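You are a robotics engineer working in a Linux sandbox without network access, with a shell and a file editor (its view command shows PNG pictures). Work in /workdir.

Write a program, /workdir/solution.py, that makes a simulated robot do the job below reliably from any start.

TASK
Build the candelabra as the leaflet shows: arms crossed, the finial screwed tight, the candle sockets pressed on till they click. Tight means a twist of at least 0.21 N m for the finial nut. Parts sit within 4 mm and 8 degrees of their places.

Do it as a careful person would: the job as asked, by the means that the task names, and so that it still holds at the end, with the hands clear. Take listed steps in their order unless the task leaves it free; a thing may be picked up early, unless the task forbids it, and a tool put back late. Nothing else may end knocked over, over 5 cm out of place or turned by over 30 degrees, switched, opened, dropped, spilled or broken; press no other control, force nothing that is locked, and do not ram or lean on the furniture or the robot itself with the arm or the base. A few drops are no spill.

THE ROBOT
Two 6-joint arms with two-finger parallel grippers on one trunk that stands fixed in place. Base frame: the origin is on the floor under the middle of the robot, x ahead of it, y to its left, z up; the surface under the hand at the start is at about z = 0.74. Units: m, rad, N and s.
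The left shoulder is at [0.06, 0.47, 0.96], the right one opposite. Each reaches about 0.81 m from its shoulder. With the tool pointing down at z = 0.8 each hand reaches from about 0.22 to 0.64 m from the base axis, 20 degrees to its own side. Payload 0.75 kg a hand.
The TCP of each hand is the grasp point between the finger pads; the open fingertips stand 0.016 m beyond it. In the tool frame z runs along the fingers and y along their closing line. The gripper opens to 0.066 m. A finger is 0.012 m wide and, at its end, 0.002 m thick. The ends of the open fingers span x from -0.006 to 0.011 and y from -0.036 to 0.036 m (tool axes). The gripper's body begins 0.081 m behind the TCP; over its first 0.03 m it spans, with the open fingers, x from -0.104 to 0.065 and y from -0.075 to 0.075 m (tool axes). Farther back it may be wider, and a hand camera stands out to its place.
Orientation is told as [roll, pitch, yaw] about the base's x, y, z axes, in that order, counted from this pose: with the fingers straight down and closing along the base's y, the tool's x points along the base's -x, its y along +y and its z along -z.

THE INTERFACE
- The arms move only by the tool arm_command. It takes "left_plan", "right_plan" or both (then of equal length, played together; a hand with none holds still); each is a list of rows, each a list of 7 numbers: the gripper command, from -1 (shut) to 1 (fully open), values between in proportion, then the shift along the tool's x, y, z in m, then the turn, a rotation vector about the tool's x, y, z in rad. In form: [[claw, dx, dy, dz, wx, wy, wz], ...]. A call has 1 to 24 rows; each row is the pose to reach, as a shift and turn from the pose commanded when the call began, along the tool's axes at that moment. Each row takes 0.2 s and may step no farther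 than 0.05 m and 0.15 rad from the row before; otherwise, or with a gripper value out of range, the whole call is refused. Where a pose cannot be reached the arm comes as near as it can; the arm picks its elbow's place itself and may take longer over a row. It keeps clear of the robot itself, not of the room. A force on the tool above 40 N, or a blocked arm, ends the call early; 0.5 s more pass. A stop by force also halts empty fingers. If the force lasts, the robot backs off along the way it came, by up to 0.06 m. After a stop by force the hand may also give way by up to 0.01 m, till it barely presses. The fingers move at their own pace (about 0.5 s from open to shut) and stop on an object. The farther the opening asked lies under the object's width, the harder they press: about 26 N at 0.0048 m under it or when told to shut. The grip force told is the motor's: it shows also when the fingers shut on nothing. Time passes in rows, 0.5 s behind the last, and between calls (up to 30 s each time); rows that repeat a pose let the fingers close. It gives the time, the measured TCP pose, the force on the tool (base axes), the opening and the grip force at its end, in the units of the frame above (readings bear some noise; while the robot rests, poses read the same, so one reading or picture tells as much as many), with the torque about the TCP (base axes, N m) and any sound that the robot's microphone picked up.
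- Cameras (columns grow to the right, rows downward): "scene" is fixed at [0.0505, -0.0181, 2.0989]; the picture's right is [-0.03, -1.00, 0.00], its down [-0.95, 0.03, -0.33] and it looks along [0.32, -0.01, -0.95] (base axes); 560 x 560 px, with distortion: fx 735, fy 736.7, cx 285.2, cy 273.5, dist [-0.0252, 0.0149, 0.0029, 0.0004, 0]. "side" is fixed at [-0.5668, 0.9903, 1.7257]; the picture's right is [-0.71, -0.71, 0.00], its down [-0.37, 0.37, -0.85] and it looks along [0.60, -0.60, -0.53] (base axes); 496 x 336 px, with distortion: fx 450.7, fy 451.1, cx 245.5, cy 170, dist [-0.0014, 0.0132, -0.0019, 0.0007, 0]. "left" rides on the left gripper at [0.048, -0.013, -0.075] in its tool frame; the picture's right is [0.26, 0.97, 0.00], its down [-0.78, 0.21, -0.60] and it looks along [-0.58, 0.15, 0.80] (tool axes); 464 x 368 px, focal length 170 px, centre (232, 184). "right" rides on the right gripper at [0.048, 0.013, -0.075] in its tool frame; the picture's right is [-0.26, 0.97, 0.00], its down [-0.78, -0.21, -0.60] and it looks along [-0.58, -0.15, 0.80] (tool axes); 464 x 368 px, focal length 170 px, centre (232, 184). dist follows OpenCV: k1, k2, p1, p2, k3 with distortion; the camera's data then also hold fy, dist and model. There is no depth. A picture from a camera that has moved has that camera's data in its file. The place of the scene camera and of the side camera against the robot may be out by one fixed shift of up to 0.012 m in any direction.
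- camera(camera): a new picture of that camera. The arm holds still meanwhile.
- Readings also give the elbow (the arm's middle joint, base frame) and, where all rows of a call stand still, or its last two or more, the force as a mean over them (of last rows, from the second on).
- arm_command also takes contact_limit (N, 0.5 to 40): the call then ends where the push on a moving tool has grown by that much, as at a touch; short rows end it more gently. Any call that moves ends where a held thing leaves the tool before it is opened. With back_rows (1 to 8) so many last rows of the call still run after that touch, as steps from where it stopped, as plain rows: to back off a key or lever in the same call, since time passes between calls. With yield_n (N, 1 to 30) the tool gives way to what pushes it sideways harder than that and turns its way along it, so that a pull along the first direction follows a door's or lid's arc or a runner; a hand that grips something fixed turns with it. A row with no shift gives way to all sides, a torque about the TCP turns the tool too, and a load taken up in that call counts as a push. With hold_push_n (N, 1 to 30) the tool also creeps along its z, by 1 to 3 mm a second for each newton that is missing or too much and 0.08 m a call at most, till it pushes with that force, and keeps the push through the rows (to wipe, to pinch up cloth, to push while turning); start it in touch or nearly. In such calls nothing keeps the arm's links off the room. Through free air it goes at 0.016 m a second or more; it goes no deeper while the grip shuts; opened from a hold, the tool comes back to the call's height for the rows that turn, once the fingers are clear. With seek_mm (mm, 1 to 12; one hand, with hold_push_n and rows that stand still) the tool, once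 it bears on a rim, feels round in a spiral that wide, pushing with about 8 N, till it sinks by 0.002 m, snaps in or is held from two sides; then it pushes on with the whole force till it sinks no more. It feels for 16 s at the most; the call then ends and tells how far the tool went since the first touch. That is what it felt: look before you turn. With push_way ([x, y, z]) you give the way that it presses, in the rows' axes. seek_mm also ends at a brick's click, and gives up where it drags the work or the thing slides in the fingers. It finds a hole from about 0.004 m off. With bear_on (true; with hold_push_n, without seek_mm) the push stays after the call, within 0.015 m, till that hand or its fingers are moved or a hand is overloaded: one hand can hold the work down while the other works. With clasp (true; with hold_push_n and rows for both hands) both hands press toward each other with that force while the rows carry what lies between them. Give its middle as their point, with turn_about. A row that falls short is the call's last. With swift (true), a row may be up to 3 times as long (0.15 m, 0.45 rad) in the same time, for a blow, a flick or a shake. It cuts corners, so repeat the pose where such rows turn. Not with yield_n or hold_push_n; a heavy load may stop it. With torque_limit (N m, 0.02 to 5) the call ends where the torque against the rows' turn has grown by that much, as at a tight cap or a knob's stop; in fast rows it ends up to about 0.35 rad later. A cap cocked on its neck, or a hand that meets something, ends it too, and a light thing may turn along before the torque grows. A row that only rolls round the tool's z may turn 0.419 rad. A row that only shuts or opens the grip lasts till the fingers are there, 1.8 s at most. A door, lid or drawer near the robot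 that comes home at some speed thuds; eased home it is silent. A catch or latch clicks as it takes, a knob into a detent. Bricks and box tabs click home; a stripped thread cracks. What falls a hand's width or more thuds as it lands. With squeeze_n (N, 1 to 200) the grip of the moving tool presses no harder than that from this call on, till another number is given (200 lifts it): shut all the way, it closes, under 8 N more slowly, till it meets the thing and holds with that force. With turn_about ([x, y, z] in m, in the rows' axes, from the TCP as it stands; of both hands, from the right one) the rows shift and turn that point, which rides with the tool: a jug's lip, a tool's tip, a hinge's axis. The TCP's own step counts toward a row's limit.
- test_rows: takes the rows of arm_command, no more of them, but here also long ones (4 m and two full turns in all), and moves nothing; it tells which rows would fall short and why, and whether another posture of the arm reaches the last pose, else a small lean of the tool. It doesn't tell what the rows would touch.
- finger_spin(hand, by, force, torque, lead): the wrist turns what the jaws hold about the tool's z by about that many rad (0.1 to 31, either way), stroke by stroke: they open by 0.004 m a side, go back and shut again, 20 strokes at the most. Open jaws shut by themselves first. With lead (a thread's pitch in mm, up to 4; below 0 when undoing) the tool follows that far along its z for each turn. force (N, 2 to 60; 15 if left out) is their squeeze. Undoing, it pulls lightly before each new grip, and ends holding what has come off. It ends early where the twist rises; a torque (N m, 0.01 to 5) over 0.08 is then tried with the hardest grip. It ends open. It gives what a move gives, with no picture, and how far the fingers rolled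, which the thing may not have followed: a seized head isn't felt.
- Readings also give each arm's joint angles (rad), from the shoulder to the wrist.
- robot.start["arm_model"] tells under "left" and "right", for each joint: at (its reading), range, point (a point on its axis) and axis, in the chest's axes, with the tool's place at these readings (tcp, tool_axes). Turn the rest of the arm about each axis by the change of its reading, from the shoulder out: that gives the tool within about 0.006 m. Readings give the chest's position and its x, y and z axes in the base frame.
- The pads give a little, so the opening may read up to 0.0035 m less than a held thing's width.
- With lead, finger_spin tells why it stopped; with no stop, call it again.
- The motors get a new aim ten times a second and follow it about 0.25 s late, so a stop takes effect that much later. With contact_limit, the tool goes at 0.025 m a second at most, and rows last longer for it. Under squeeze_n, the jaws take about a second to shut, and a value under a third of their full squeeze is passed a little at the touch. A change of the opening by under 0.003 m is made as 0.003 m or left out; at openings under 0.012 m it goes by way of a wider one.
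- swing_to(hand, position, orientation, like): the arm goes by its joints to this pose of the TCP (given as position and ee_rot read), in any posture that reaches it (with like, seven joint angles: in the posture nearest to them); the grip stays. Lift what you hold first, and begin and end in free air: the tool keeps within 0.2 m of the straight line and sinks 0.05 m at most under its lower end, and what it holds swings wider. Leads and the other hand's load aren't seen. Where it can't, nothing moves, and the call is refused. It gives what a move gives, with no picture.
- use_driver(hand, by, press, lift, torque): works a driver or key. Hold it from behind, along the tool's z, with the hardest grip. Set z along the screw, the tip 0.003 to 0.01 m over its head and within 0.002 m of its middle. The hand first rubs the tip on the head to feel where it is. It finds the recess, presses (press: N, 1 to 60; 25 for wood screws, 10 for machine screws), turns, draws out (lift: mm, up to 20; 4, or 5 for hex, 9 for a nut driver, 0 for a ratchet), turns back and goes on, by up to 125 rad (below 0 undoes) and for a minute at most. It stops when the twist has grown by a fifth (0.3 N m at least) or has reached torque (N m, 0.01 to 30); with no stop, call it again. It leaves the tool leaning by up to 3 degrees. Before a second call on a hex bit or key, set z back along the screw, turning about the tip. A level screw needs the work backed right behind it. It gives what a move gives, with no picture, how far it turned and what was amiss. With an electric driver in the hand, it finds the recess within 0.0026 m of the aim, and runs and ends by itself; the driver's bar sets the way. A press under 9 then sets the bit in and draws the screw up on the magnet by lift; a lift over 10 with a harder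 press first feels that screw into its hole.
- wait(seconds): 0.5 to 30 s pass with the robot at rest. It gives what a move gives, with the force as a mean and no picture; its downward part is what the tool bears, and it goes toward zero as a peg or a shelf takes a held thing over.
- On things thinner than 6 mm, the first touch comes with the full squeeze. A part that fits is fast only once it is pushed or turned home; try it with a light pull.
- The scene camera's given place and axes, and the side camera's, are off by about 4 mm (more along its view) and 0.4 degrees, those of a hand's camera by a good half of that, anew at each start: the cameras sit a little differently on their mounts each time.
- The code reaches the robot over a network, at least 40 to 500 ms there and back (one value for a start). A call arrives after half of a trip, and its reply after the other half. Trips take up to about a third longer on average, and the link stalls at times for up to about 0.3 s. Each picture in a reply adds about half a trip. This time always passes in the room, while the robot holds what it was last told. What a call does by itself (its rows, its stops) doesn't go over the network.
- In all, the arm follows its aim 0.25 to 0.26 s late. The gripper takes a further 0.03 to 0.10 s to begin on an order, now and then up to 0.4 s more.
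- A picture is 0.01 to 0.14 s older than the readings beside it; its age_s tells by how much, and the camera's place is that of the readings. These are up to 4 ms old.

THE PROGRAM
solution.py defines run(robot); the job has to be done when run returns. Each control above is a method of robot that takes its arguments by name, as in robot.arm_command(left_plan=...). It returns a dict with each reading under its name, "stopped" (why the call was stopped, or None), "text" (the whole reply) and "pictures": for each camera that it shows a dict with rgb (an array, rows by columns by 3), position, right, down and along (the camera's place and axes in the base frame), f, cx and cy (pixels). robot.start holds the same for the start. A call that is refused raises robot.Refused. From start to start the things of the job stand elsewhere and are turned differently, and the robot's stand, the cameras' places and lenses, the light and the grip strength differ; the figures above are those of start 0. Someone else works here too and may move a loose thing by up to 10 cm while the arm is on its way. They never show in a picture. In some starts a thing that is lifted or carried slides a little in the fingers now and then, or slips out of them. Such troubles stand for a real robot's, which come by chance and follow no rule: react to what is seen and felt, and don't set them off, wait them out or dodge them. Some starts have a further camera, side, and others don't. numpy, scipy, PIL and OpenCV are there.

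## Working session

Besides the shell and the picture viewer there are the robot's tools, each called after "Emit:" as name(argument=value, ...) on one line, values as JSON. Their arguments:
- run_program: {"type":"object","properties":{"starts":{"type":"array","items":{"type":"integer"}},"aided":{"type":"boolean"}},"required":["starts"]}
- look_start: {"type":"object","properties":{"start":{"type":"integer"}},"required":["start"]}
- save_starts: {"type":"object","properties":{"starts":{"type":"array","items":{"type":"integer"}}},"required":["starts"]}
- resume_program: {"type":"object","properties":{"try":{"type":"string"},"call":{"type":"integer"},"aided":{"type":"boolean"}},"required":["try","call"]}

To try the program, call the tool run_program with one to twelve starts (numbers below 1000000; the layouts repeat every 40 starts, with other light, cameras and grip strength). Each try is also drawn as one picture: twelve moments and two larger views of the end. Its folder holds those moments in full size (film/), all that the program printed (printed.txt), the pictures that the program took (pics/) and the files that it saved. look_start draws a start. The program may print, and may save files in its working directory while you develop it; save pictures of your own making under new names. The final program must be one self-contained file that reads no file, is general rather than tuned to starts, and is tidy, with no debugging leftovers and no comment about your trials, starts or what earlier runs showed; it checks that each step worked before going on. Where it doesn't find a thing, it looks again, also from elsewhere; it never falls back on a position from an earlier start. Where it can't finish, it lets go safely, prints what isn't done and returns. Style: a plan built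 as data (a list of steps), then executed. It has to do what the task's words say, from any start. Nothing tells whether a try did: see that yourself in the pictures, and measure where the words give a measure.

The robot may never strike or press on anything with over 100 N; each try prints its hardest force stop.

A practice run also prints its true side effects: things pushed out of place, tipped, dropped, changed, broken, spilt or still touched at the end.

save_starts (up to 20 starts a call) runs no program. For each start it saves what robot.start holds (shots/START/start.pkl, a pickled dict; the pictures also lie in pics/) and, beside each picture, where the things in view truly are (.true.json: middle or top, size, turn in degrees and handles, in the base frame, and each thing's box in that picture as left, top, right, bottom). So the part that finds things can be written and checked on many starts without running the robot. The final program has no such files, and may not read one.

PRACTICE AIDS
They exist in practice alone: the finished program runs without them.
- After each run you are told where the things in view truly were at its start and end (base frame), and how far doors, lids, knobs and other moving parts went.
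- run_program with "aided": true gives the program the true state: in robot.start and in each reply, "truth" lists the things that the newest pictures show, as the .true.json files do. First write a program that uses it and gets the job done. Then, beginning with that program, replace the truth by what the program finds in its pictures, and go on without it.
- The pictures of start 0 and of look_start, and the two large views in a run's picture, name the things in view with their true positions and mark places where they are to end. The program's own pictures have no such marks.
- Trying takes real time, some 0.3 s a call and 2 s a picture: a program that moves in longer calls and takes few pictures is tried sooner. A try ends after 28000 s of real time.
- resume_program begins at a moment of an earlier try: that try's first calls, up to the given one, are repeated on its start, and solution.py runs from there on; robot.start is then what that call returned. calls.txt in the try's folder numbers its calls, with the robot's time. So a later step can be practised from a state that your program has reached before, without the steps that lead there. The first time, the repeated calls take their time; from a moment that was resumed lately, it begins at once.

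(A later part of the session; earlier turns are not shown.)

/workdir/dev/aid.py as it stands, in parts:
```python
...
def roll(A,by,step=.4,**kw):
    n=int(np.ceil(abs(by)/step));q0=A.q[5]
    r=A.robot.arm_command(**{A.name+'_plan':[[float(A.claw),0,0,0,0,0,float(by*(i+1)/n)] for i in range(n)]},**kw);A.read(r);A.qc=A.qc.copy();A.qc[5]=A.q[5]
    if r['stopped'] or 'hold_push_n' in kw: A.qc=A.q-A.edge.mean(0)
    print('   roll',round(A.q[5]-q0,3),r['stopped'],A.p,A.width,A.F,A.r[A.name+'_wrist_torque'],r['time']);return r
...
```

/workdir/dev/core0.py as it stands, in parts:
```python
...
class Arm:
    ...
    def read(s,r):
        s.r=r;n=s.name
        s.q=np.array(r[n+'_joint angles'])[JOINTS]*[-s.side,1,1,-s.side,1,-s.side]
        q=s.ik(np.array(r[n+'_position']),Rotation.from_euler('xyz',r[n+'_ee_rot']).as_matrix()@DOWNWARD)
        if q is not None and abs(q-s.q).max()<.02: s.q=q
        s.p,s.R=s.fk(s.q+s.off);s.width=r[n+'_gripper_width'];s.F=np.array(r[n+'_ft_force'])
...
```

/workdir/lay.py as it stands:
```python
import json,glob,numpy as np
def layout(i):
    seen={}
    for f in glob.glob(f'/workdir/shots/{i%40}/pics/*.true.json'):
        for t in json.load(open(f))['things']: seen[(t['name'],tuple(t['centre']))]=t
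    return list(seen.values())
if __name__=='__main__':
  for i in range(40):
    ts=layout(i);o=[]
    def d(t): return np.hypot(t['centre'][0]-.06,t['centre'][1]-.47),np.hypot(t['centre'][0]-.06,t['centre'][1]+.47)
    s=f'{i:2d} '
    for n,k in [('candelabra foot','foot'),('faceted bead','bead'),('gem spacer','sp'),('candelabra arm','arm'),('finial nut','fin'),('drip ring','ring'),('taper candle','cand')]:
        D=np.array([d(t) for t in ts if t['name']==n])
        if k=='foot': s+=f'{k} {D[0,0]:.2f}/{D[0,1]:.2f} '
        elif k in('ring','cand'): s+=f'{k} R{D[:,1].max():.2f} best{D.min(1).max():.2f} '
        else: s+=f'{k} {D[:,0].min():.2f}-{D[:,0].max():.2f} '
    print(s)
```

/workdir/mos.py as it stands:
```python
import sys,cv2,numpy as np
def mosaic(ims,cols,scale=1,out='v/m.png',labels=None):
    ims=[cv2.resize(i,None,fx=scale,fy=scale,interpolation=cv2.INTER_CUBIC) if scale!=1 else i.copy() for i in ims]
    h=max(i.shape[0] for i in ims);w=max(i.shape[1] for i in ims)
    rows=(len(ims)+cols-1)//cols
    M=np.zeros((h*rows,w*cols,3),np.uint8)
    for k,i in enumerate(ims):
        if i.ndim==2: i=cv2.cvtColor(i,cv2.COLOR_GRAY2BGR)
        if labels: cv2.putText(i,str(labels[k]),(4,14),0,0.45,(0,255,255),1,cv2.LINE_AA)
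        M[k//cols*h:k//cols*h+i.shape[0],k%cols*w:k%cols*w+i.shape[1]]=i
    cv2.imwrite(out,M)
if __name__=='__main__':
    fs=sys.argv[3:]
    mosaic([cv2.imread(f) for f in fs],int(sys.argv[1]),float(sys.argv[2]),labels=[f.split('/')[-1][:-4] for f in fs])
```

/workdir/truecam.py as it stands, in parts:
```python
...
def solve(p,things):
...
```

View /workdir/v/m.png

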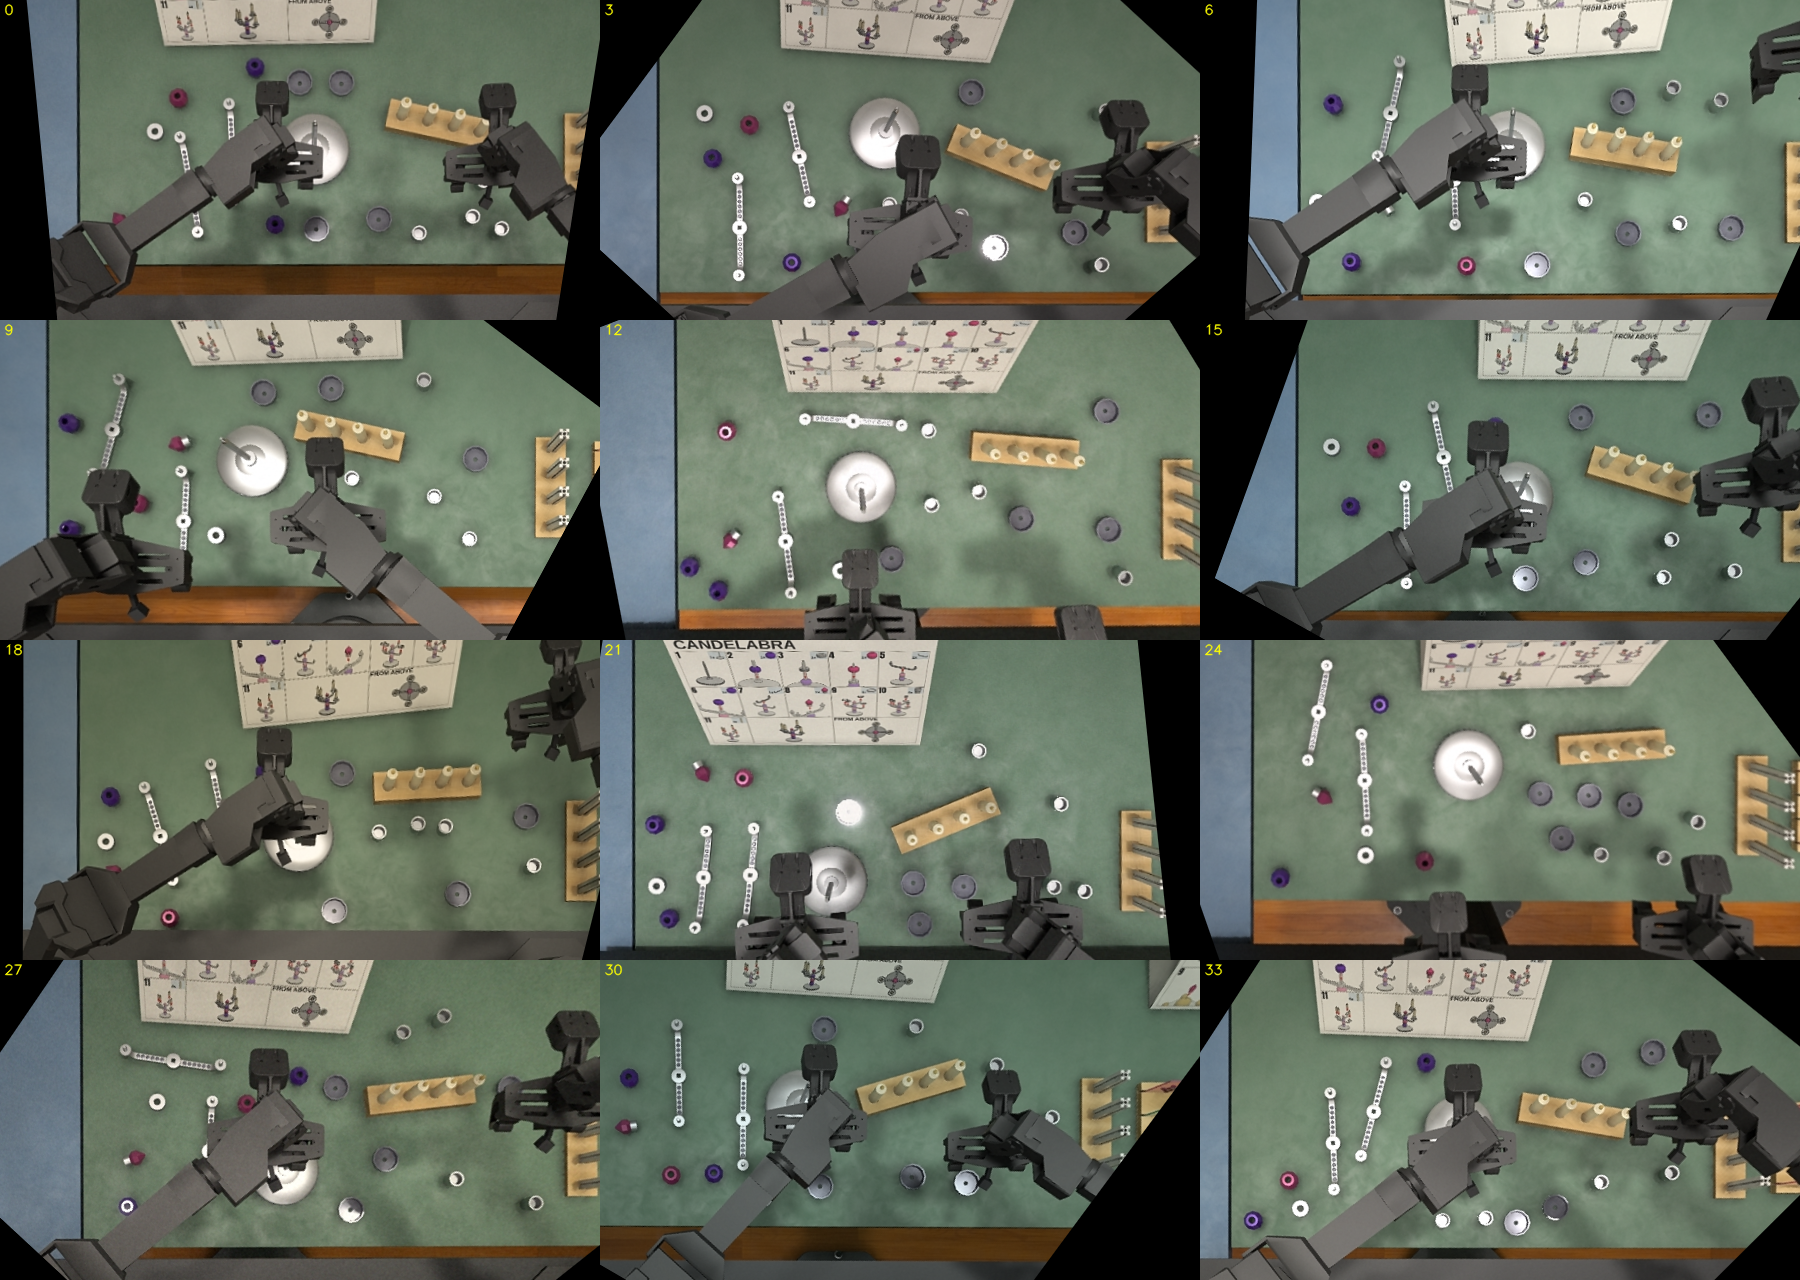

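```bash
cd /workdir; python3 - <<'EOF'
import pickle,numpy as np,cv2
from mos import mosaic
ims=[]
def feats(rgb):
    l=np.log(cv2.GaussianBlur(rgb.astype(np.float32),(0,0),.7)+10)
    f=np.dstack([l[...,1]-(l[...,0]+l[...,2])/2,l[...,2]-l[...,0],l.mean(2)])
    m=f[(f[...,0]>.13)&(abs(f[...,1])<.3)];m=np.median(m,0);return f-m,m
from lay import layout
for i in range(0,40):
    s=pickle.load(open(f'shots/{i}/start.pkl','rb'))['pictures']
    print(i,[np.round(feats(s[k]['rgb'])[1],2).tolist() for k in ('scene','left','right')],end='\n' if i%2 else '  ')
for i in (3,30):
    p=pickle.load(open(f'shots/{i}/start.pkl','rb'))['pictures']['scene']
    R=np.array([p['right'],p['down'],p['along']]).T
    x=np.arange(.66,.18,-.0012);y=np.arange(.45,-.6,-.0012)
    P=np.stack(np.broadcast_arrays(x[:,None],y[None,:],.75),-1)
    u,_=cv2.projectPoints(((P-p['position'])@R).reshape(-1,1,3),np.zeros(3),np.zeros(3),np.array([[p['f'],0,p['cx']],[0,p.get('fy',p['f']),p['cy']],[0,0,1]]),np.array(p.get('dist',[0]*5),float))
    u=u.reshape(len(x),len(y),2).astype(np.float32)
    f,m=feats(p['rgb']);f=cv2.remap(f,u[...,0],u[...,1],cv2.INTER_CUBIC)
    ims.append(cv2.remap(np.ascontiguousarray(p['rgb'][...,::-1]),u[...,0],u[...,1],cv2.INTER_CUBIC))
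    ims.append(cv2.applyColorMap(np.clip(np.hypot(f[...,0],f[...,1]*.5)/m[0]*128,0,255).astype(np.uint8),cv2.COLORMAP_TURBO))
mosaic(ims,2,1)
print(p.keys())
EOF
```

```text
0 [[0.1599999964237213, -0.03999999910593033, 4.710000038146973], [0.17000000178813934, -0.009999999776482582, 4.829999923706055], [0.1599999964237213, -0.009999999776482582, 4.800000190734863]]  1 [[0.15000000596046448, -0.0, 4.789999961853027], [0.1599999964237213, -0.03999999910593033, 4.829999923706055], [0.1599999964237213, 0.009999999776482582, 4.920000076293945]]
2 [[0.1599999964237213, 0.019999999552965164, 4.630000114440918], [0.15000000596046448, -0.009999999776482582, 4.789999961853027], [0.1599999964237213, 0.009999999776482582, 4.840000152587891]]  3 [[0.15000000596046448, -0.029999999329447746, 4.699999809265137], [0.15000000596046448, -0.0, 4.820000171661377], [0.1599999964237213, 0.009999999776482582, 4.800000190734863]]
4 [[0.1599999964237213, -0.009999999776482582, 4.789999961853027], [0.1599999964237213, 0.0, 5.03000020980835], [0.15000000596046448, -0.18000000715255737, 4.880000114440918]]  5 [[0.18000000715255737, 0.05999999865889549, 4.739999771118164], [0.1599999964237213, -0.029999999329447746, 4.96999979019165], [0.1599999964237213, -0.009999999776482582, 5.019999980926514]]
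6 [[0.1599999964237213, 0.009999999776482582, 4.889999866485596], [0.1599999964237213, 0.009999999776482582, 4.800000190734863], [0.1599999964237213, -0.05999999865889549, 4.929999828338623]]  7 [[0.15000000596046448, -0.03999999910593033, 4.889999866485596], [0.17000000178813934, -0.029999999329447746, 4.840000152587891], [0.17000000178813934, -0.019999999552965164, 5.010000228881836]]
8 [[0.1599999964237213, -0.019999999552965164, 4.650000095367432], [0.1599999964237213, -0.05999999865889549, 4.78000020980835], [0.1599999964237213, -0.11999999731779099, 4.840000152587891]]  9 [[0.1599999964237213, -0.03999999910593033, 4.820000171661377], [0.15000000596046448, 0.0, 4.860000133514404], [0.1599999964237213, -0.05999999865889549, 4.809999942779541]]
10 [[0.15000000596046448, -0.09000000357627869, 4.769999980926514], [0.15000000596046448, -0.03999999910593033, 4.840000152587891], [0.15000000596046448, -0.03999999910593033, 4.949999809265137]]  11 [[0.1599999964237213, -0.019999999552965164, 4.800000190734863], [0.1599999964237213, -0.009999999776482582, 4.909999847412109], [0.15000000596046448, -0.03999999910593033, 4.940000057220459]]
12 [[0.15000000596046448, -0.03999999910593033, 4.849999904632568], [0.15000000596046448, -0.009999999776482582, 4.96999979019165], [0.1599999964237213, -0.009999999776482582, 4.96999979019165]]  13 [[0.1599999964237213, 0.019999999552965164, 5.269999980926514], [0.15000000596046448, 0.05000000074505806, 4.869999885559082], [0.1599999964237213, 0.0, 4.880000114440918]]
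14 [[0.17000000178813934, -0.05000000074505806, 4.449999809265137], [0.1599999964237213, -0.019999999552965164, 4.869999885559082], [0.1599999964237213, -0.09000000357627869, 4.900000095367432]]  15 [[0.17000000178813934, 0.03999999910593033, 4.71999979019165], [0.1599999964237213, 0.019999999552965164, 4.699999809265137], [0.15000000596046448, -0.11999999731779099, 4.829999923706055]]
16 [[0.17000000178813934, 0.019999999552965164, 4.75], [0.1599999964237213, 0.05999999865889549, 4.900000095367432], [0.15000000596046448, 0.10000000149011612, 4.639999866485596]]  17 [[0.1599999964237213, -0.03999999910593033, 4.659999847412109], [0.1599999964237213, 0.019999999552965164, 4.699999809265137], [0.17000000178813934, -0.009999999776482582, 4.78000020980835]]
18 [[0.18000000715255737, -0.10999999940395355, 4.659999847412109], [0.1599999964237213, -0.03999999910593033, 4.889999866485596], [0.17000000178813934, -0.019999999552965164, 4.769999980926514]]  19 [[0.15000000596046448, -0.019999999552965164, 4.690000057220459], [0.1599999964237213, -0.0, 4.800000190734863], [0.1599999964237213, 0.0, 4.929999828338623]]
20 [[0.1599999964237213, 0.019999999552965164, 4.820000171661377], [0.15000000596046448, -0.009999999776482582, 5.010000228881836], [0.1599999964237213, -0.019999999552965164, 4.960000038146973]]  21 [[0.15000000596046448, 0.0, 4.820000171661377], [0.1599999964237213, 0.07000000029802322, 4.860000133514404], [0.17000000178813934, 0.14000000059604645, 4.889999866485596]]
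22 [[0.1599999964237213, -0.0, 4.909999847412109], [0.14000000059604645, -0.07999999821186066, 4.889999866485596], [0.15000000596046448, -0.05999999865889549, 4.869999885559082]]  23 [[0.15000000596046448, -0.05000000074505806, 4.829999923706055], [0.15000000596046448, -0.15000000596046448, 4.900000095367432], [0.15000000596046448, -0.07999999821186066, 5.019999980926514]]
24 [[0.15000000596046448, -0.03999999910593033, 4.809999942779541], [0.15000000596046448, -0.009999999776482582, 4.869999885559082], [0.1599999964237213, 0.009999999776482582, 4.800000190734863]]  25 [[0.1599999964237213, -0.03999999910593033, 4.820000171661377], [0.1599999964237213, -0.03999999910593033, 4.869999885559082], [0.15000000596046448, -0.12999999523162842, 4.71999979019165]]
26 [[0.15000000596046448, 0.029999999329447746, 4.78000020980835], [0.1599999964237213, -0.009999999776482582, 4.809999942779541], [0.15000000596046448, -0.019999999552965164, 4.869999885559082]]  27 [[0.17000000178813934, -0.05999999865889549, 4.730000019073486], [0.1599999964237213, 0.07999999821186066, 4.840000152587891], [0.15000000596046448, -0.009999999776482582, 4.989999771118164]]
28 [[0.15000000596046448, 0.019999999552965164, 4.730000019073486], [0.1599999964237213, 0.05999999865889549, 4.940000057220459], [0.1599999964237213, 0.029999999329447746, 4.889999866485596]]  29 [[0.15000000596046448, -0.05000000074505806, 4.659999847412109], [0.18000000715255737, -0.019999999552965164, 4.940000057220459], [0.15000000596046448, -0.009999999776482582, 4.889999866485596]]
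30 [[0.18000000715255737, 0.05999999865889549, 4.639999866485596], [0.1599999964237213, 0.019999999552965164, 4.900000095367432], [0.15000000596046448, -0.03999999910593033, 4.909999847412109]]  31 [[0.1599999964237213, -0.019999999552965164, 4.699999809265137], [0.17000000178813934, -0.05000000074505806, 4.800000190734863], [0.15000000596046448, -0.03999999910593033, 4.829999923706055]]
32 [[0.1599999964237213, 0.019999999552965164, 4.71999979019165], [0.15000000596046448, 0.019999999552965164, 4.760000228881836], [0.1599999964237213, -0.029999999329447746, 4.96999979019165]]  33 [[0.1599999964237213, -0.019999999552965164, 4.78000020980835], [0.15000000596046448, 0.009999999776482582, 4.900000095367432], [0.1599999964237213, -0.0, 4.78000020980835]]
34 [[0.15000000596046448, 0.03999999910593033, 4.690000057220459], [0.1599999964237213, 0.10000000149011612, 4.929999828338623], [0.1599999964237213, 0.0, 4.900000095367432]]  35 [[0.17000000178813934, -0.019999999552965164, 4.78000020980835], [0.17000000178813934, -0.009999999776482582, 4.889999866485596], [0.1599999964237213, 0.009999999776482582, 4.789999961853027]]
36 [[0.1599999964237213, -0.019999999552965164, 4.809999942779541], [0.15000000596046448, -0.05999999865889549, 4.989999771118164], [0.1599999964237213, -0.009999999776482582, 4.929999828338623]]  37 [[0.15000000596046448, 0.009999999776482582, 4.840000152587891], [0.15000000596046448, 0.009999999776482582, 4.769999980926514], [0.1599999964237213, 0.05000000074505806, 4.730000019073486]]
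38 [[0.1599999964237213, -0.019999999552965164, 4.829999923706055], [0.15000000596046448, -0.0, 4.820000171661377], [0.15000000596046448, 0.07000000029802322, 4.769999980926514]]  39 [[0.1599999964237213, -0.029999999329447746, 4.699999809265137], [0.1599999964237213, -0.10999999940395355, 4.820000171661377], [0.15000000596046448, 0.019999999552965164, 5.090000152587891]]
dict_keys(['position', 'right', 'down', 'along', 'f', 'cx', 'cy', 'fy', 'dist', 'model', 'age_s', 'rgb'])
```

View /workdir/v/m.png

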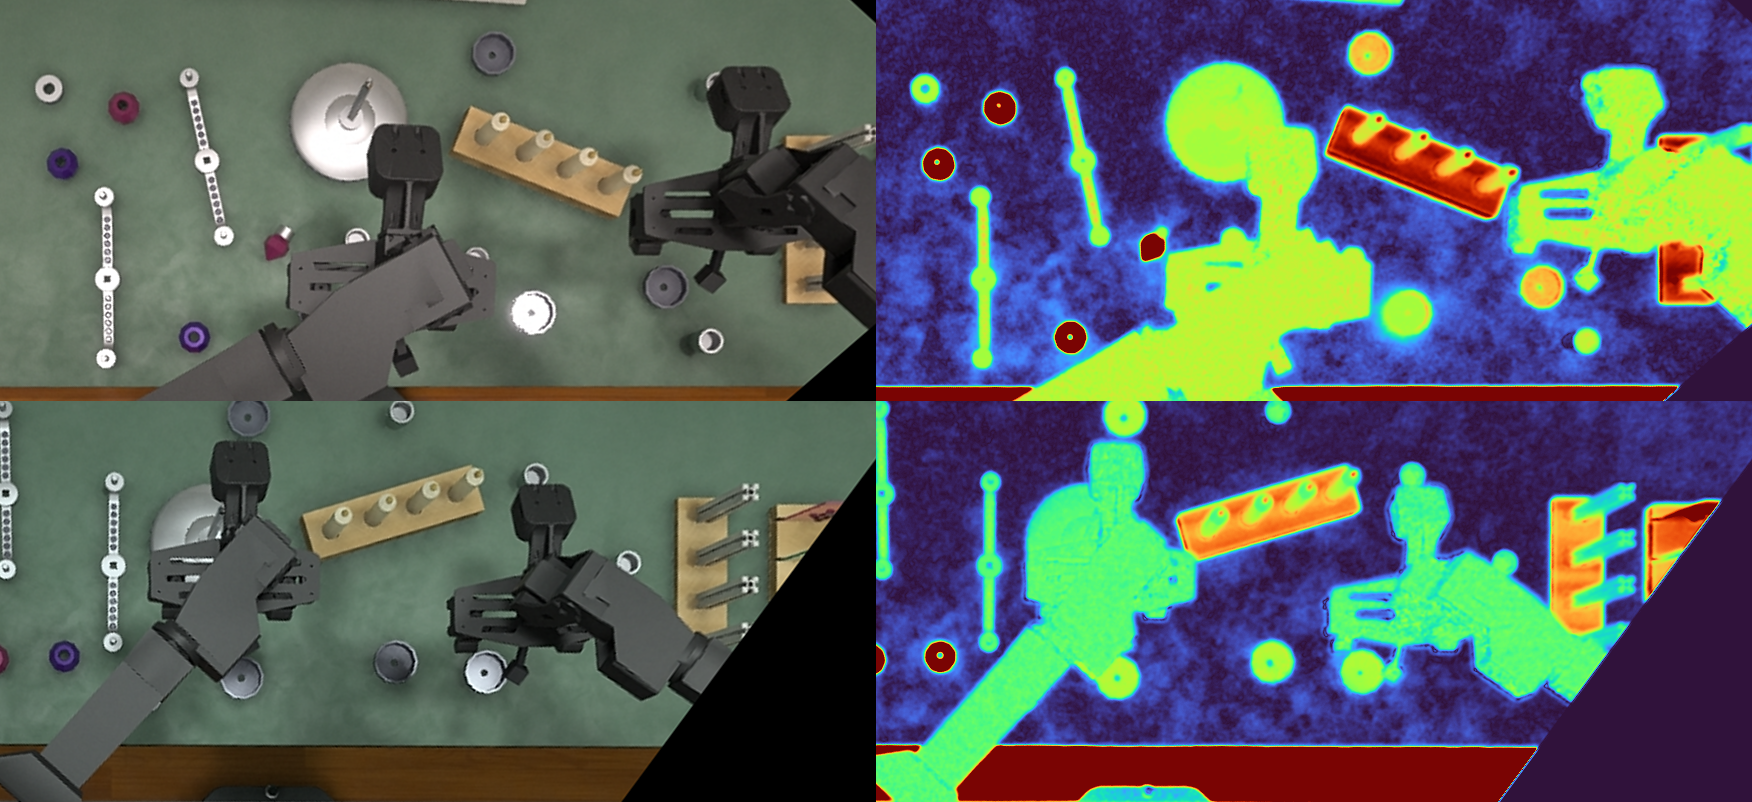

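```bash
mkdir -p /workdir/src; cd /workdir; cat > src/a_base.py <<'EOF'
"""Build the candelabra of the leaflet with two arms.

The parts are found in the scene camera's picture and then serve as landmarks to calibrate both arms and
their cameras. The job itself is the list PLAN, which is worked off step by step; every step is checked.
"""
import itertools

import cv2
import numpy as np
from scipy.optimize import least_squares, linear_sum_assignment
from scipy.spatial.transform import Rotation

TABLE = 0.74
UP = np.array([0.0, 0.0, 1.0])
DOWNWARD = np.diag([-1.0, 1.0, -1.0])


class Failed(Exception):
    """A step did not work; it may be tried again."""


# ---------------------------------------------------------------- geometry

def turn(vector):
    return cv2.Rodrigues(np.asarray(vector, float))[0]


def turn_of(matrix):
    return Rotation.from_matrix(matrix).as_rotvec()


def rz(angle):
    c, s = np.cos(angle), np.sin(angle)
    return np.array([[c, -s, 0], [s, c, 0], [0, 0, 1]])


def ry(angle):
    c, s = np.cos(angle), np.sin(angle)
    return np.array([[c, 0, s], [0, 1, 0], [-s, 0, c]])


def wrap(angle, period=2 * np.pi):
    return (angle + period / 2) % period - period / 2


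def level(angle):
    """The horizontal unit vector at this angle."""
    return np.array([np.cos(angle), np.sin(angle), 0.0])


def bearing(vector):
    return np.arctan2(vector[1], vector[0])


def apart(a, b):
    """The horizontal distance between two points."""
    return np.hypot(a[0] - b[0], a[1] - b[1])


def attitude(heading, lean=0.0):
    """Tool axes: fingers down, then leaned forward along the heading; they close across it."""
    return rz(heading) @ ry(-lean) @ DOWNWARD


def ramp(value, low, high):
    return np.clip((value - low) / (high - low), 0, 1)

EOF
cat > src/b_vision.py <<'EOF'

# ---------------------------------------------------------------- the parts

def annulus(inner, outer, *centres):
    return lambda u, v: np.any([abs(np.hypot(u - c, v) - (inner + outer) / 2) <= (outer - inner) / 2
                                for c in centres or (0,)], axis=0)


def strips(u0, u1, v0, v1):
    return lambda u, v: (abs(u) >= u0) & (abs(u) <= u1) & (abs(v) >= v0) & (abs(v) <= v1)


def rectangle(u, v, z):
    corners = [(u, v, z), (-u, v, z), (-u, -v, z), (u, -v, z)]
    return list(zip(corners, corners[1:] + corners[:1]))


PIN = 0.095
CANDLE_HOLES = (-0.078, -0.026, 0.026, 0.078)
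MAT, GREY, PURPLE, PINK, WARM, BRIGHT, DIM = range(7)

# Each kind of part, upright with its origin under its middle:
#   rims   circles (radius, height, offset along x) and
#   lines  straight edges that show from above,
#   hull   circles (radius, height) that span its outline,
#   zones  what a map from above shows at a height round it (tone, height, region),
#   body   upright cylinders (offset along x, radius, height) that enclose it,
#   period the turn after which it looks the same, if it is not round.
BEAD = dict(hull=[(0.0117, 0.028), (0.0185, 0.019), (0.0185, 0.009)], rims=[(0.0068, 0.028, 0)],
            body=[(0, 0.019, 0.028)])
KINDS = {
    'foot': dict(rims=[(0.07, 0.008, 0)], body=[(0, 0.07, 0.014), (0, 0.045, 0.024), (0, 0.014, 0.034), (0, 0.006, 0.169)],
                 zones=[(GREY, 0.012, annulus(0, 0.064)), (BRIGHT, 0.012, annulus(0.02, 0.06)),
                        (MAT, 0.008, annulus(0.076, 0.083))]),
    'rack': dict(lines=rectangle(0.11, 0.0275, 0.025), period=np.pi,
                 body=[(x, 0.034, 0.027) for x in np.linspace(-0.09, 0.09, 7)],
                 zones=[(WARM, 0.025, strips(0, 0.104, 0, 0.022)), (MAT, 0.02, strips(0, 0.1, 0.035, 0.042)),
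                        (MAT, 0.02, strips(0.117, 0.124, 0, 0.025))]),
    'arm': dict(rims=[(0.0145, 0.014, 0)] + [(r, z, x) for r, z in ((0.011, 0.031), (0.0035, 0.047)) for x in (-PIN, PIN)],
                lines=[((0.016 * s, y, 0.011), (0.062 * s, y, 0.011)) for s in (-1, 1) for y in (-0.006, 0.006)],
                period=np.pi,
                body=[(0, 0.0145, 0.014)] + [(x * s, r, h) for s in (-1, 1) for x, r, h in (
                    (0.022, 0.008, 0.013), (0.036, 0.008, 0.013), (0.05, 0.008, 0.013), (0.064, 0.008, 0.016),
                    (0.078, 0.008, 0.026), (PIN, 0.011, 0.031), (PIN, 0.004, 0.047))],
                zones=[(GREY, 0.011, strips(0, 0.066, 0, 0.004)), (MAT, 0.011, strips(0.022, 0.07, 0.011, 0.016)),
                       (GREY, 0.014, annulus(0.007, 0.012)), (GREY, 0.031, annulus(0, 0.009, -PIN, PIN))]),
    'purple bead': dict(BEAD, zones=[(PURPLE, 0.018, annulus(0.011, 0.016)), (MAT, 0.016, annulus(0.024, 0.028))]),
    'pink bead': dict(BEAD, zones=[(PINK, 0.018, annulus(0.011, 0.016)), (MAT, 0.016, annulus(0.024, 0.028))]),
    'finial': dict(hull=[(0.011, 0), (0.011, 0.0135), (0.0144, 0.02), (0.0144, 0.029), (0.0015, 0.044)],
                   body=[(0, 0.015, 0.044)],
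                   zones=[(PINK, 0.026, annulus(0, 0.011)), (MAT, 0.024, annulus(0.02, 0.024))]),
    'spacer': dict(rims=[(0.0152, 0.013, 0), (0.006, 0.013, 0)], body=[(0, 0.016, 0.013)],
                   zones=[(GREY, 0.013, annulus(0.008, 0.013)), (BRIGHT, 0.013, annulus(0.008, 0.012)),
                          (DIM, 0.013, annulus(0, 0.003)), (MAT, 0.012, annulus(0.021, 0.025))]),
    'ring': dict(rims=[(0.0255, 0.014, 0), (0.023, 0.014, 0), (0.004, 0.004, 0)], body=[(0, 0.026, 0.014)],
                 zones=[(GREY, 0.008, annulus(0.008, 0.017)), (GREY, 0.012, annulus(0.018, 0.023)),
                        (MAT, 0.012, annulus(0.032, 0.037))]),
    'socket': dict(rims=[(0.0135, 0.035, 0), (0.0105, 0.035, 0)], body=[(0, 0.0135, 0.035)],
                   zones=[(GREY, 0.035, annulus(0.009, 0.012)), (GREY, 0.03, annulus(0, 0.006)),
                          (MAT, 0.035, annulus(0.018, 0.022))]),
    'candle': dict(hull=[(0.01, 0), (0.01, 0.089)], rims=[(0.01, 0.089, 0)], body=[(0, 0.01, 0.109)]),
}
LYING_FINIAL = [(PINK, 0.018, annulus(0, 0.01, -0.004)), (GREY, 0.02, annulus(0, 0.006, 0.015)),
                (MAT, 0.015, strips(0, 0.02, 0.02, 0.024))]


class Part:
    def __init__(self, kind, position, axes=None):
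        self.kind, self.shape = kind, KINDS[kind]
        self.p = np.array(position, float)
        self.R = np.eye(3) if axes is None else axes

    @property
    def yaw(self):
        return bearing(self.R[:, 0])

    @property
    def upright(self):
        return self.R[2, 2] > 0.9

    def at(self, x=0.0, z=0.0):
        return self.p + self.R @ [x, 0, z]

    def outline(self, view):
        """Points on the edges that the part shows in this view, and the edges' directions there."""
        points, along = [], []
        for radius, z, x in self.shape.get('rims', ()):
            angles = np.linspace(0, 2 * np.pi, int(12 + 1500 * radius), endpoint=False)
            c, s = np.cos(angles), np.sin(angles)
            points.append(np.c_[x + radius * c, radius * s, z + 0 * c])
            along.append(np.c_[-s, c, 0 * c])
        lines = list(self.shape.get('lines', ()))
        if 'hull' in self.shape:
            angles = np.linspace(0, 2 * np.pi, 28, endpoint=False)
            cloud = np.vstack([np.c_[r * np.cos(angles), r * np.sin(angles), z + 0 * angles]
                               for r, z in self.shape['hull']])
            corners = cloud[cv2.convexHull(np.float32(view.project(self.p + cloud @ self.R.T)), returnPoints=False)[:, 0]]
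            lines += zip(corners, np.roll(corners, 1, axis=0))
        for a, b in lines:
            step = np.subtract(b, a)
            count = int(np.linalg.norm(step) / 0.004) + 1
            points.append(a + np.outer((np.arange(count) + 0.5) / count, step))
            along.append(np.tile(step / np.linalg.norm(step), (count, 1)))
        return self.p + np.vstack(points) @ self.R.T, np.vstack(along) @ self.R.T


# ---------------------------------------------------------------- pictures

class View:
    """A picture from a pinhole camera at c with the axes R; `free` marks where nothing of the robot is."""

    def __init__(self, picture):
        self.f, self.middle = picture['f'], np.array([picture['cx'], picture['cy']]) - 0.5
        self.c = np.array(picture['position'], float)
        self.R = Rotation.from_matrix(np.array([picture[k] for k in ('right', 'down', 'along')]).T).as_matrix()
        rgb = np.float32(picture['rgb'])
        self.free = np.ones(rgb.shape[:2], np.float32)
        if 'dist' in picture:
            def lens(fy):
                return np.array([[self.f, 0, self.middle[0]], [0, fy, self.middle[1]], [0, 0, 1]])
            rgb, self.free = (cv2.undistort(image, lens(picture['fy']), np.array(picture['dist'], float), None, lens(self.f))
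                              for image in (rgb, self.free))
        self.rgb = cv2.GaussianBlur(rgb, (0, 0), 0.6)

    def project(self, points):
        local = (np.asarray(points) - self.c) @ self.R
        return local[..., :2] / np.maximum(local[..., 2:], 0.01) * self.f + self.middle

    def on_plane(self, pixel, z):
        ray = self.R @ np.r_[(np.asarray(pixel) - self.middle) / self.f, 1]
        return self.c + ray * (z - self.c[2]) / ray[2]

    @staticmethod
    def sample(image, pixels):
        return cv2.remap(image, np.float32(pixels[..., 0]), np.float32(pixels[..., 1]), cv2.INTER_LINEAR)

    def hide(self, points, margin):
        outline = cv2.convexHull(np.int32(np.clip(self.project(points), -4000, 4000)))
        cv2.fillConvexPoly(self.free, outline, 0)
        cv2.polylines(self.free, [outline], True, 0, 2 * margin + 1)

    def tones(self):
        """Green, blue and brightness of each pixel, as logarithms against those of the mat."""
        red, green, blue = np.moveaxis(np.log(self.rgb + 10), 2, 0)
        tones = np.dstack([green - (red + blue) / 2, blue - red, (red + green + blue) / 3])
        mat = tones[(tones[..., 0] > 0.1) & (abs(tones[..., 1]) < 0.25)]
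        return tones - np.float32(np.median(mat, axis=0) if len(mat) else (0.16, 0, 4.8))

    def colours(self):
        """How much each pixel looks like MAT, GREY, PURPLE, PINK, WARM, BRIGHT and DIM."""
        green, blue, light = np.moveaxis(self.tones(), 2, 0)
        solid = ramp(np.hypot(green, blue / 2), 0.055, 0.115)
        gem = ramp(-green, 0.26, 0.36)
        warm = ramp(-blue, 0.18, 0.3) * (1 - gem)
        pink = gem * ramp(-blue, -0.1, 0.1)
        return np.float32(np.dstack([1 - solid, solid * (1 - gem) * (1 - warm), gem - pink, pink, warm,
                                     ramp(light, -0.3, 0.2), ramp(-light, -0.55, -0.1)]))


class Map:
    """What several views show on level planes over a rectangle of the table."""
    CELL = 0.002

    def __init__(self, views, low, high):
        self.x, self.y = (np.arange(low[k], high[k], self.CELL) for k in (0, 1))
        self.views = [(view, view.colours()) for view in views]
        self.layers = {}

    def layer(self, height):
        if height not in self.layers:
            points = np.stack(np.broadcast_arrays(self.x[:, None], self.y[None, :], TABLE + height), axis=-1)
            total, weights = 0, 1e-6
            for view, colours in self.views:
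                pixels, distance = view.project(points), np.linalg.norm(points - view.c, axis=-1)
                steep = ramp((view.c[2] - TABLE - height) / distance, 0.5, 0.9)
                weight = np.float32(view.sample(view.free, pixels) * steep ** 2 * (view.f / distance / 500) ** 2)[..., None]
                total = total + weight * np.dstack([view.sample(colours[..., k:k + 4], pixels) for k in (0, 4)])
                weights = weights + weight
            self.layers[height] = total / np.maximum(weights, 0.02)
        return self.layers[height]

    def score(self, zones, period=None):
        """For each cell: how well a part with these zones fits there (0 to 1), and its best yaw."""
        grid = np.arange(-64, 65) * self.CELL
        best, yaws = np.zeros((2, len(self.x), len(self.y)), np.float32)
        for yaw in np.arange(0, period, 0.07) if period else [0.0]:
            u, v, _ = np.moveaxis(np.stack(np.broadcast_arrays(grid[:, None], grid[None, :], 0), axis=-1) @ rz(yaw), 2, 0)
            score = 1
            for tone, height, region in zones:
                kernel = np.float32(region(u, v))
                trim = 64 - np.abs(np.argwhere(kernel) - 64).max()
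                kernel = kernel[trim:129 - trim, trim:129 - trim]
                score = score * cv2.filter2D(np.ascontiguousarray(self.layer(height)[..., tone]), -1,
                                             kernel / kernel.sum(), borderType=cv2.BORDER_CONSTANT)
            yaws[score > best] = yaw
            best = np.maximum(best, score)
        return cv2.GaussianBlur(best, (0, 0), 0.8), yaws

    def point(self, cell):
        return np.array([self.x[cell[0]], self.y[cell[1]], TABLE])

    def covered(self, part, margin):
        return np.any([np.hypot(self.x[:, None] - x, self.y[None, :] - y) < radius + margin
                       for x, y, radius, _, _ in cylinders(part)], axis=0)


def cylinders(part):
    """Upright cylinders (x, y, radius, bottom, top) that enclose a part."""
    if part.upright:
        return [(*part.at(x)[:2], radius, part.p[2], part.p[2] + height) for x, radius, height in part.shape['body']]
    _, radius, height = part.shape['body'][0]
    return [(*part.at(0, z)[:2], radius, TABLE, TABLE + 2 * radius) for z in np.linspace(0.008, height - 0.008, 5)]


def fit(part, views, freedom, reach=4.0):
    """Move the part along `freedom` (rows of a shift and a turn, each as large as it may be off) until its edges
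    lie on those of the pictures. Gives the share of its edges that the pictures confirm."""
    freedom, moved, support = np.array(freedom, float), 0, 0.0
    for span in (reach, 2.0, 1.5, 1.5):
        offsets = np.arange(-span - 1, span + 1.01, 0.5)
        slopes, strengths = [], []
        for view in views:
            points, along = part.outline(view)
            pixels = view.project(points)
            tangent = view.project(points + 1e-4 * along) - pixels
            tangent /= np.linalg.norm(tangent, axis=1, keepdims=True) + 1e-12
            normal = tangent[:, ::-1] * [1, -1]
            seen = view.sample(view.free, pixels[None])[0] > 0.99
            if seen.sum() < 8:
                continue
            points, pixels, tangent, normal = (a[seen] for a in (points, pixels, tangent, normal))
            across = pixels[:, None] + offsets[None, :, None] * normal[:, None]
            profile = sum(view.sample(view.rgb, across + k * tangent[:, None]) for k in (-1, 0, 1)) / 3
            strengths.append(np.linalg.norm(profile[:, 2:] - profile[:, :-2], axis=2) / (profile.mean(axis=(1, 2))[:, None] + 25))
            slopes.append(np.array([((view.project(points + 0.01 * (f[:3] + np.cross(f[3:], points - part.p))) - pixels)
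                                     * normal).sum(1) / 0.01 for f in freedom]).T)
        if not slopes:
            return 0.0
        slope, strength, offsets = np.vstack(slopes), np.vstack(strengths), offsets[1:-1]
        rows = np.arange(len(slope))
        if span > 2:
            levels = np.linspace(-1.5, 1.5, (41, 41, 15, 7, 5, 5)[len(freedom) - 1])
            guesses = np.array(list(itertools.product(levels, repeat=len(freedom))))
            cells = np.clip(np.rint((guesses @ slope.T - offsets[0]) / 0.5).astype(int), 0, len(offsets) - 1)
            merit = np.where(abs(guesses @ slope.T) <= span, (strength / (strength + 0.15))[rows, cells], 0).mean(1)
            step = guesses[np.argmax(merit - 0.004 * (guesses ** 2).sum(1))]
        else:
            inner = strength[:, 1:-1]
            peaks = inner * ((inner >= strength[:, :-2]) & (inner > strength[:, 2:]))
            k = np.argmax(peaks * np.exp(-(offsets[1:-1] / span) ** 2), axis=1) + 1
            before, peak, after = strength[rows, k - 1], peaks[rows, k - 1], strength[rows, k + 1]
            error = offsets[k] + 0.25 * (after - before) / np.maximum(2 * peak - before - after, 1e-6) * (peak > 0)
            trust, step = ramp(peak, 0.02, 0.12), np.zeros(len(freedom))
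            for _ in range(4):
                weight = trust / (1 + ((error - slope @ step) / 0.6) ** 2) / 2
                step = np.linalg.solve(slope.T * weight @ slope + np.eye(len(freedom)), slope.T * weight @ error - moved)
            support = np.mean(ramp(peak, 0.02, 0.06) * (abs(error - slope @ step) < 0.9))
        moved = moved + step
        change = step @ freedom
        part.p, part.R = part.p + change[:3], turn(change[3:]) @ part.R
    return support


def sliding(part, shift):
    """The freedom of a part that rests on the table."""
    freedom = [(shift, 0, 0, 0, 0, 0), (0, shift, 0, 0, 0, 0)]
    if 'period' in part.shape or not part.upright:
        freedom.append((0, 0, 0, 0, 0, shift * (12 if part.upright else 60)))
    return freedom


def candidates(chart, kind, taken, count):
    """The best places for a part of this kind, as (score, part), away from the parts `taken`."""
    shape, found = KINDS[kind], []
    poses = [(shape['zones'], shape.get('period'), False)] + [(LYING_FINIAL, 2 * np.pi, True)] * (kind == 'finial')
    for zones, period, lying in poses:
        score, yaws = chart.score(zones, period)
        for part in taken:
            score[chart.covered(part, 0.008)] = 0
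        for _ in range(count):
            cell = np.unravel_index(np.argmax(score), score.shape)
            part = Part(kind, chart.point(cell), rz(yaws[cell]))
            if lying:
                part.p, part.R = part.at(0.022, 0.0145), part.R @ ry(-np.pi / 2)
            found.append((float(score[cell]), part))
            score[chart.covered(part, 0.008)] = 0
    return sorted(found, key=lambda entry: -entry[0])


def detect(views, kinds, taken=(), low=(0.14, -0.66), high=(0.8, 0.62)):
    """Find one part for each entry of `kinds`, as far as the views show them."""
    chart, found, small = Map(views, low, high), [], []
    for kind in KINDS:
        count = kinds.count(kind)
        for score, part in candidates(chart, kind, [*taken, *found], count + 2) if count else ():
            if score > 0.2:
                part.score = score * fit(part, views, sliding(part, 0.002), 3.0)
                small.append(part)
        if kind in ('foot', 'rack', 'arm'):
            found += sorted(small, key=lambda part: -part.score)[:count]
            small = []
    spots = []
    for part in small:
        spot = next((s for s in spots if apart(s[0].at(0, 0.02), part.at(0, 0.02)) < 0.02), None)
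        spots.append([part]) if spot is None else spot.append(part)
    wanted = [kind for kind in kinds if kind not in ('foot', 'rack', 'arm')]
    choice = [[max((p for p in spot if p.kind == kind), key=lambda p: p.score, default=None) for spot in spots]
              for kind in wanted]
    if spots and wanted:
        merit = [[part.score if part else 0 for part in row] for row in choice]
        found += [choice[i][j] for i, j in zip(*linear_sum_assignment(merit, maximize=True)) if choice[i][j]]
    return [part for part in found if part.score > 0.1]

EOF
cat > t_det.py <<'EOF'
import pickle,sys,time
exec(open('src/a_base.py').read()+open('src/b_vision.py').read())
from mos import mosaic
from lay import layout
ALL=['foot','rack','arm','arm','purple bead','purple bead','pink bead','finial','spacer']+['ring']*4+['socket']*4
def draw(view,parts,scale=2,crop=None):
    im=cv2.resize(np.uint8(np.clip(view.rgb[...,::-1]*(.6+.4*view.free[...,None]),0,255)),None,fx=scale,fy=scale,interpolation=cv2.INTER_CUBIC)
    for p in parts:
        u=view.project(p.outline(view)[0])
        for a in u:
            if abs(a).max()<2000: cv2.circle(im,tuple(np.int32(((a+.5)*scale-.5)*8)),4,(0,0,255),-1,cv2.LINE_AA,3)
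        a=view.project(p.p)*scale
        if abs(a).max()<3000: cv2.putText(im,'%s %.2f'%(p.kind[:3],getattr(p,'score',0)),(int(a[0])+10,int(a[1])-12),0,.4,(0,255,255),1,cv2.LINE_AA)
    return im
if __name__=='__main__':
    ims=[]
    for s in (0,5,11,39):
        L=pickle.load(open(f'runs/009_start{s}/log.pkl','rb'))
        v=View(L[0]['p']);t=time.time();parts=detect([v],ALL);print(s,time.time()-t,[(p.kind,round(p.score,2)) for p in parts])
        im=draw(v,parts,2);u=np.array([v.project(p.p) for p in parts])*2;lo=np.maximum(u.min(0)-60,0).astype(int);hi=(u.max(0)+60).astype(int)
        ims.append(im[lo[1]:hi[1],lo[0]:hi[0]])
    mosaic(ims,2,1)
EOF
python3 t_det.py
```

```text
0 6.045392990112305 [('foot', np.float32(0.59)), ('rack', np.float32(0.63)), ('arm', np.float32(0.84)), ('arm', np.float32(0.84)), ('purple bead', np.float32(0.91)), ('purple bead', np.float32(0.9)), ('pink bead', np.float32(0.94)), ('finial', np.float32(0.85)), ('spacer', np.float32(0.95)), ('ring', np.float32(0.73)), ('ring', np.float32(0.72)), ('ring', np.float32(0.71)), ('ring', np.float32(0.66)), ('socket', np.float32(0.78)), ('socket', np.float32(0.65)), ('socket', np.float32(0.62)), ('socket', np.float32(0.59))]
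5 5.897020578384399 [('foot', np.float32(0.8)), ('rack', np.float32(0.81)), ('arm', np.float32(0.84)), ('arm', np.float32(0.84)), ('purple bead', np.float32(0.9)), ('purple bead', np.float32(0.89)), ('pink bead', np.float32(0.83)), ('finial', np.float32(0.95)), ('spacer', np.float32(0.95)), ('ring', np.float32(0.74)), ('ring', np.float32(0.72)), ('ring', np.float32(0.7)), ('ring', np.float32(0.56)), ('socket', np.float32(0.79)), ('socket', np.float32(0.7)), ('socket', np.float32(0.68)), ('socket', np.float32(0.59))]
11 5.812154531478882 [('foot', np.float32(0.72)), ('rack', np.float32(0.8)), ('arm', np.float32(0.86)), ('arm', np.float32(0.83)), ('purple bead', np.float32(0.9)), ('purple bead', np.float32(0.86)), ('pink bead', np.float32(0.88)), ('finial', np.float32(0.7)), ('spacer', np.float32(0.62)), ('ring', np.float32(0.82)), ('ring', np.float32(0.8)), ('ring', np.float32(0.69)), ('ring', np.float32(0.27)), ('socket', np.float32(0.75)), ('socket', np.float32(0.57)), ('socket', np.float32(0.56)), ('socket', np.float32(0.47))]
39 5.969735622406006 [('foot', np.float32(0.87)), ('rack', np.float32(0.78)), ('arm', np.float32(0.89)), ('arm', np.float32(0.88)), ('purple bead', np.float32(0.94)), ('purple bead', np.float32(0.9)), ('pink bead', np.float32(0.63)), ('finial', np.float32(0.75)), ('spacer', np.float32(0.95)), ('ring', np.float32(0.77)), ('ring', np.float32(0.75)), ('ring', np.float32(0.68)), ('ring', np.float32(0.57)), ('socket', np.float32(0.62)), ('socket', np.float32(0.59)), ('socket', np.float32(0.58)), ('socket', np.float32(0.58))]
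```

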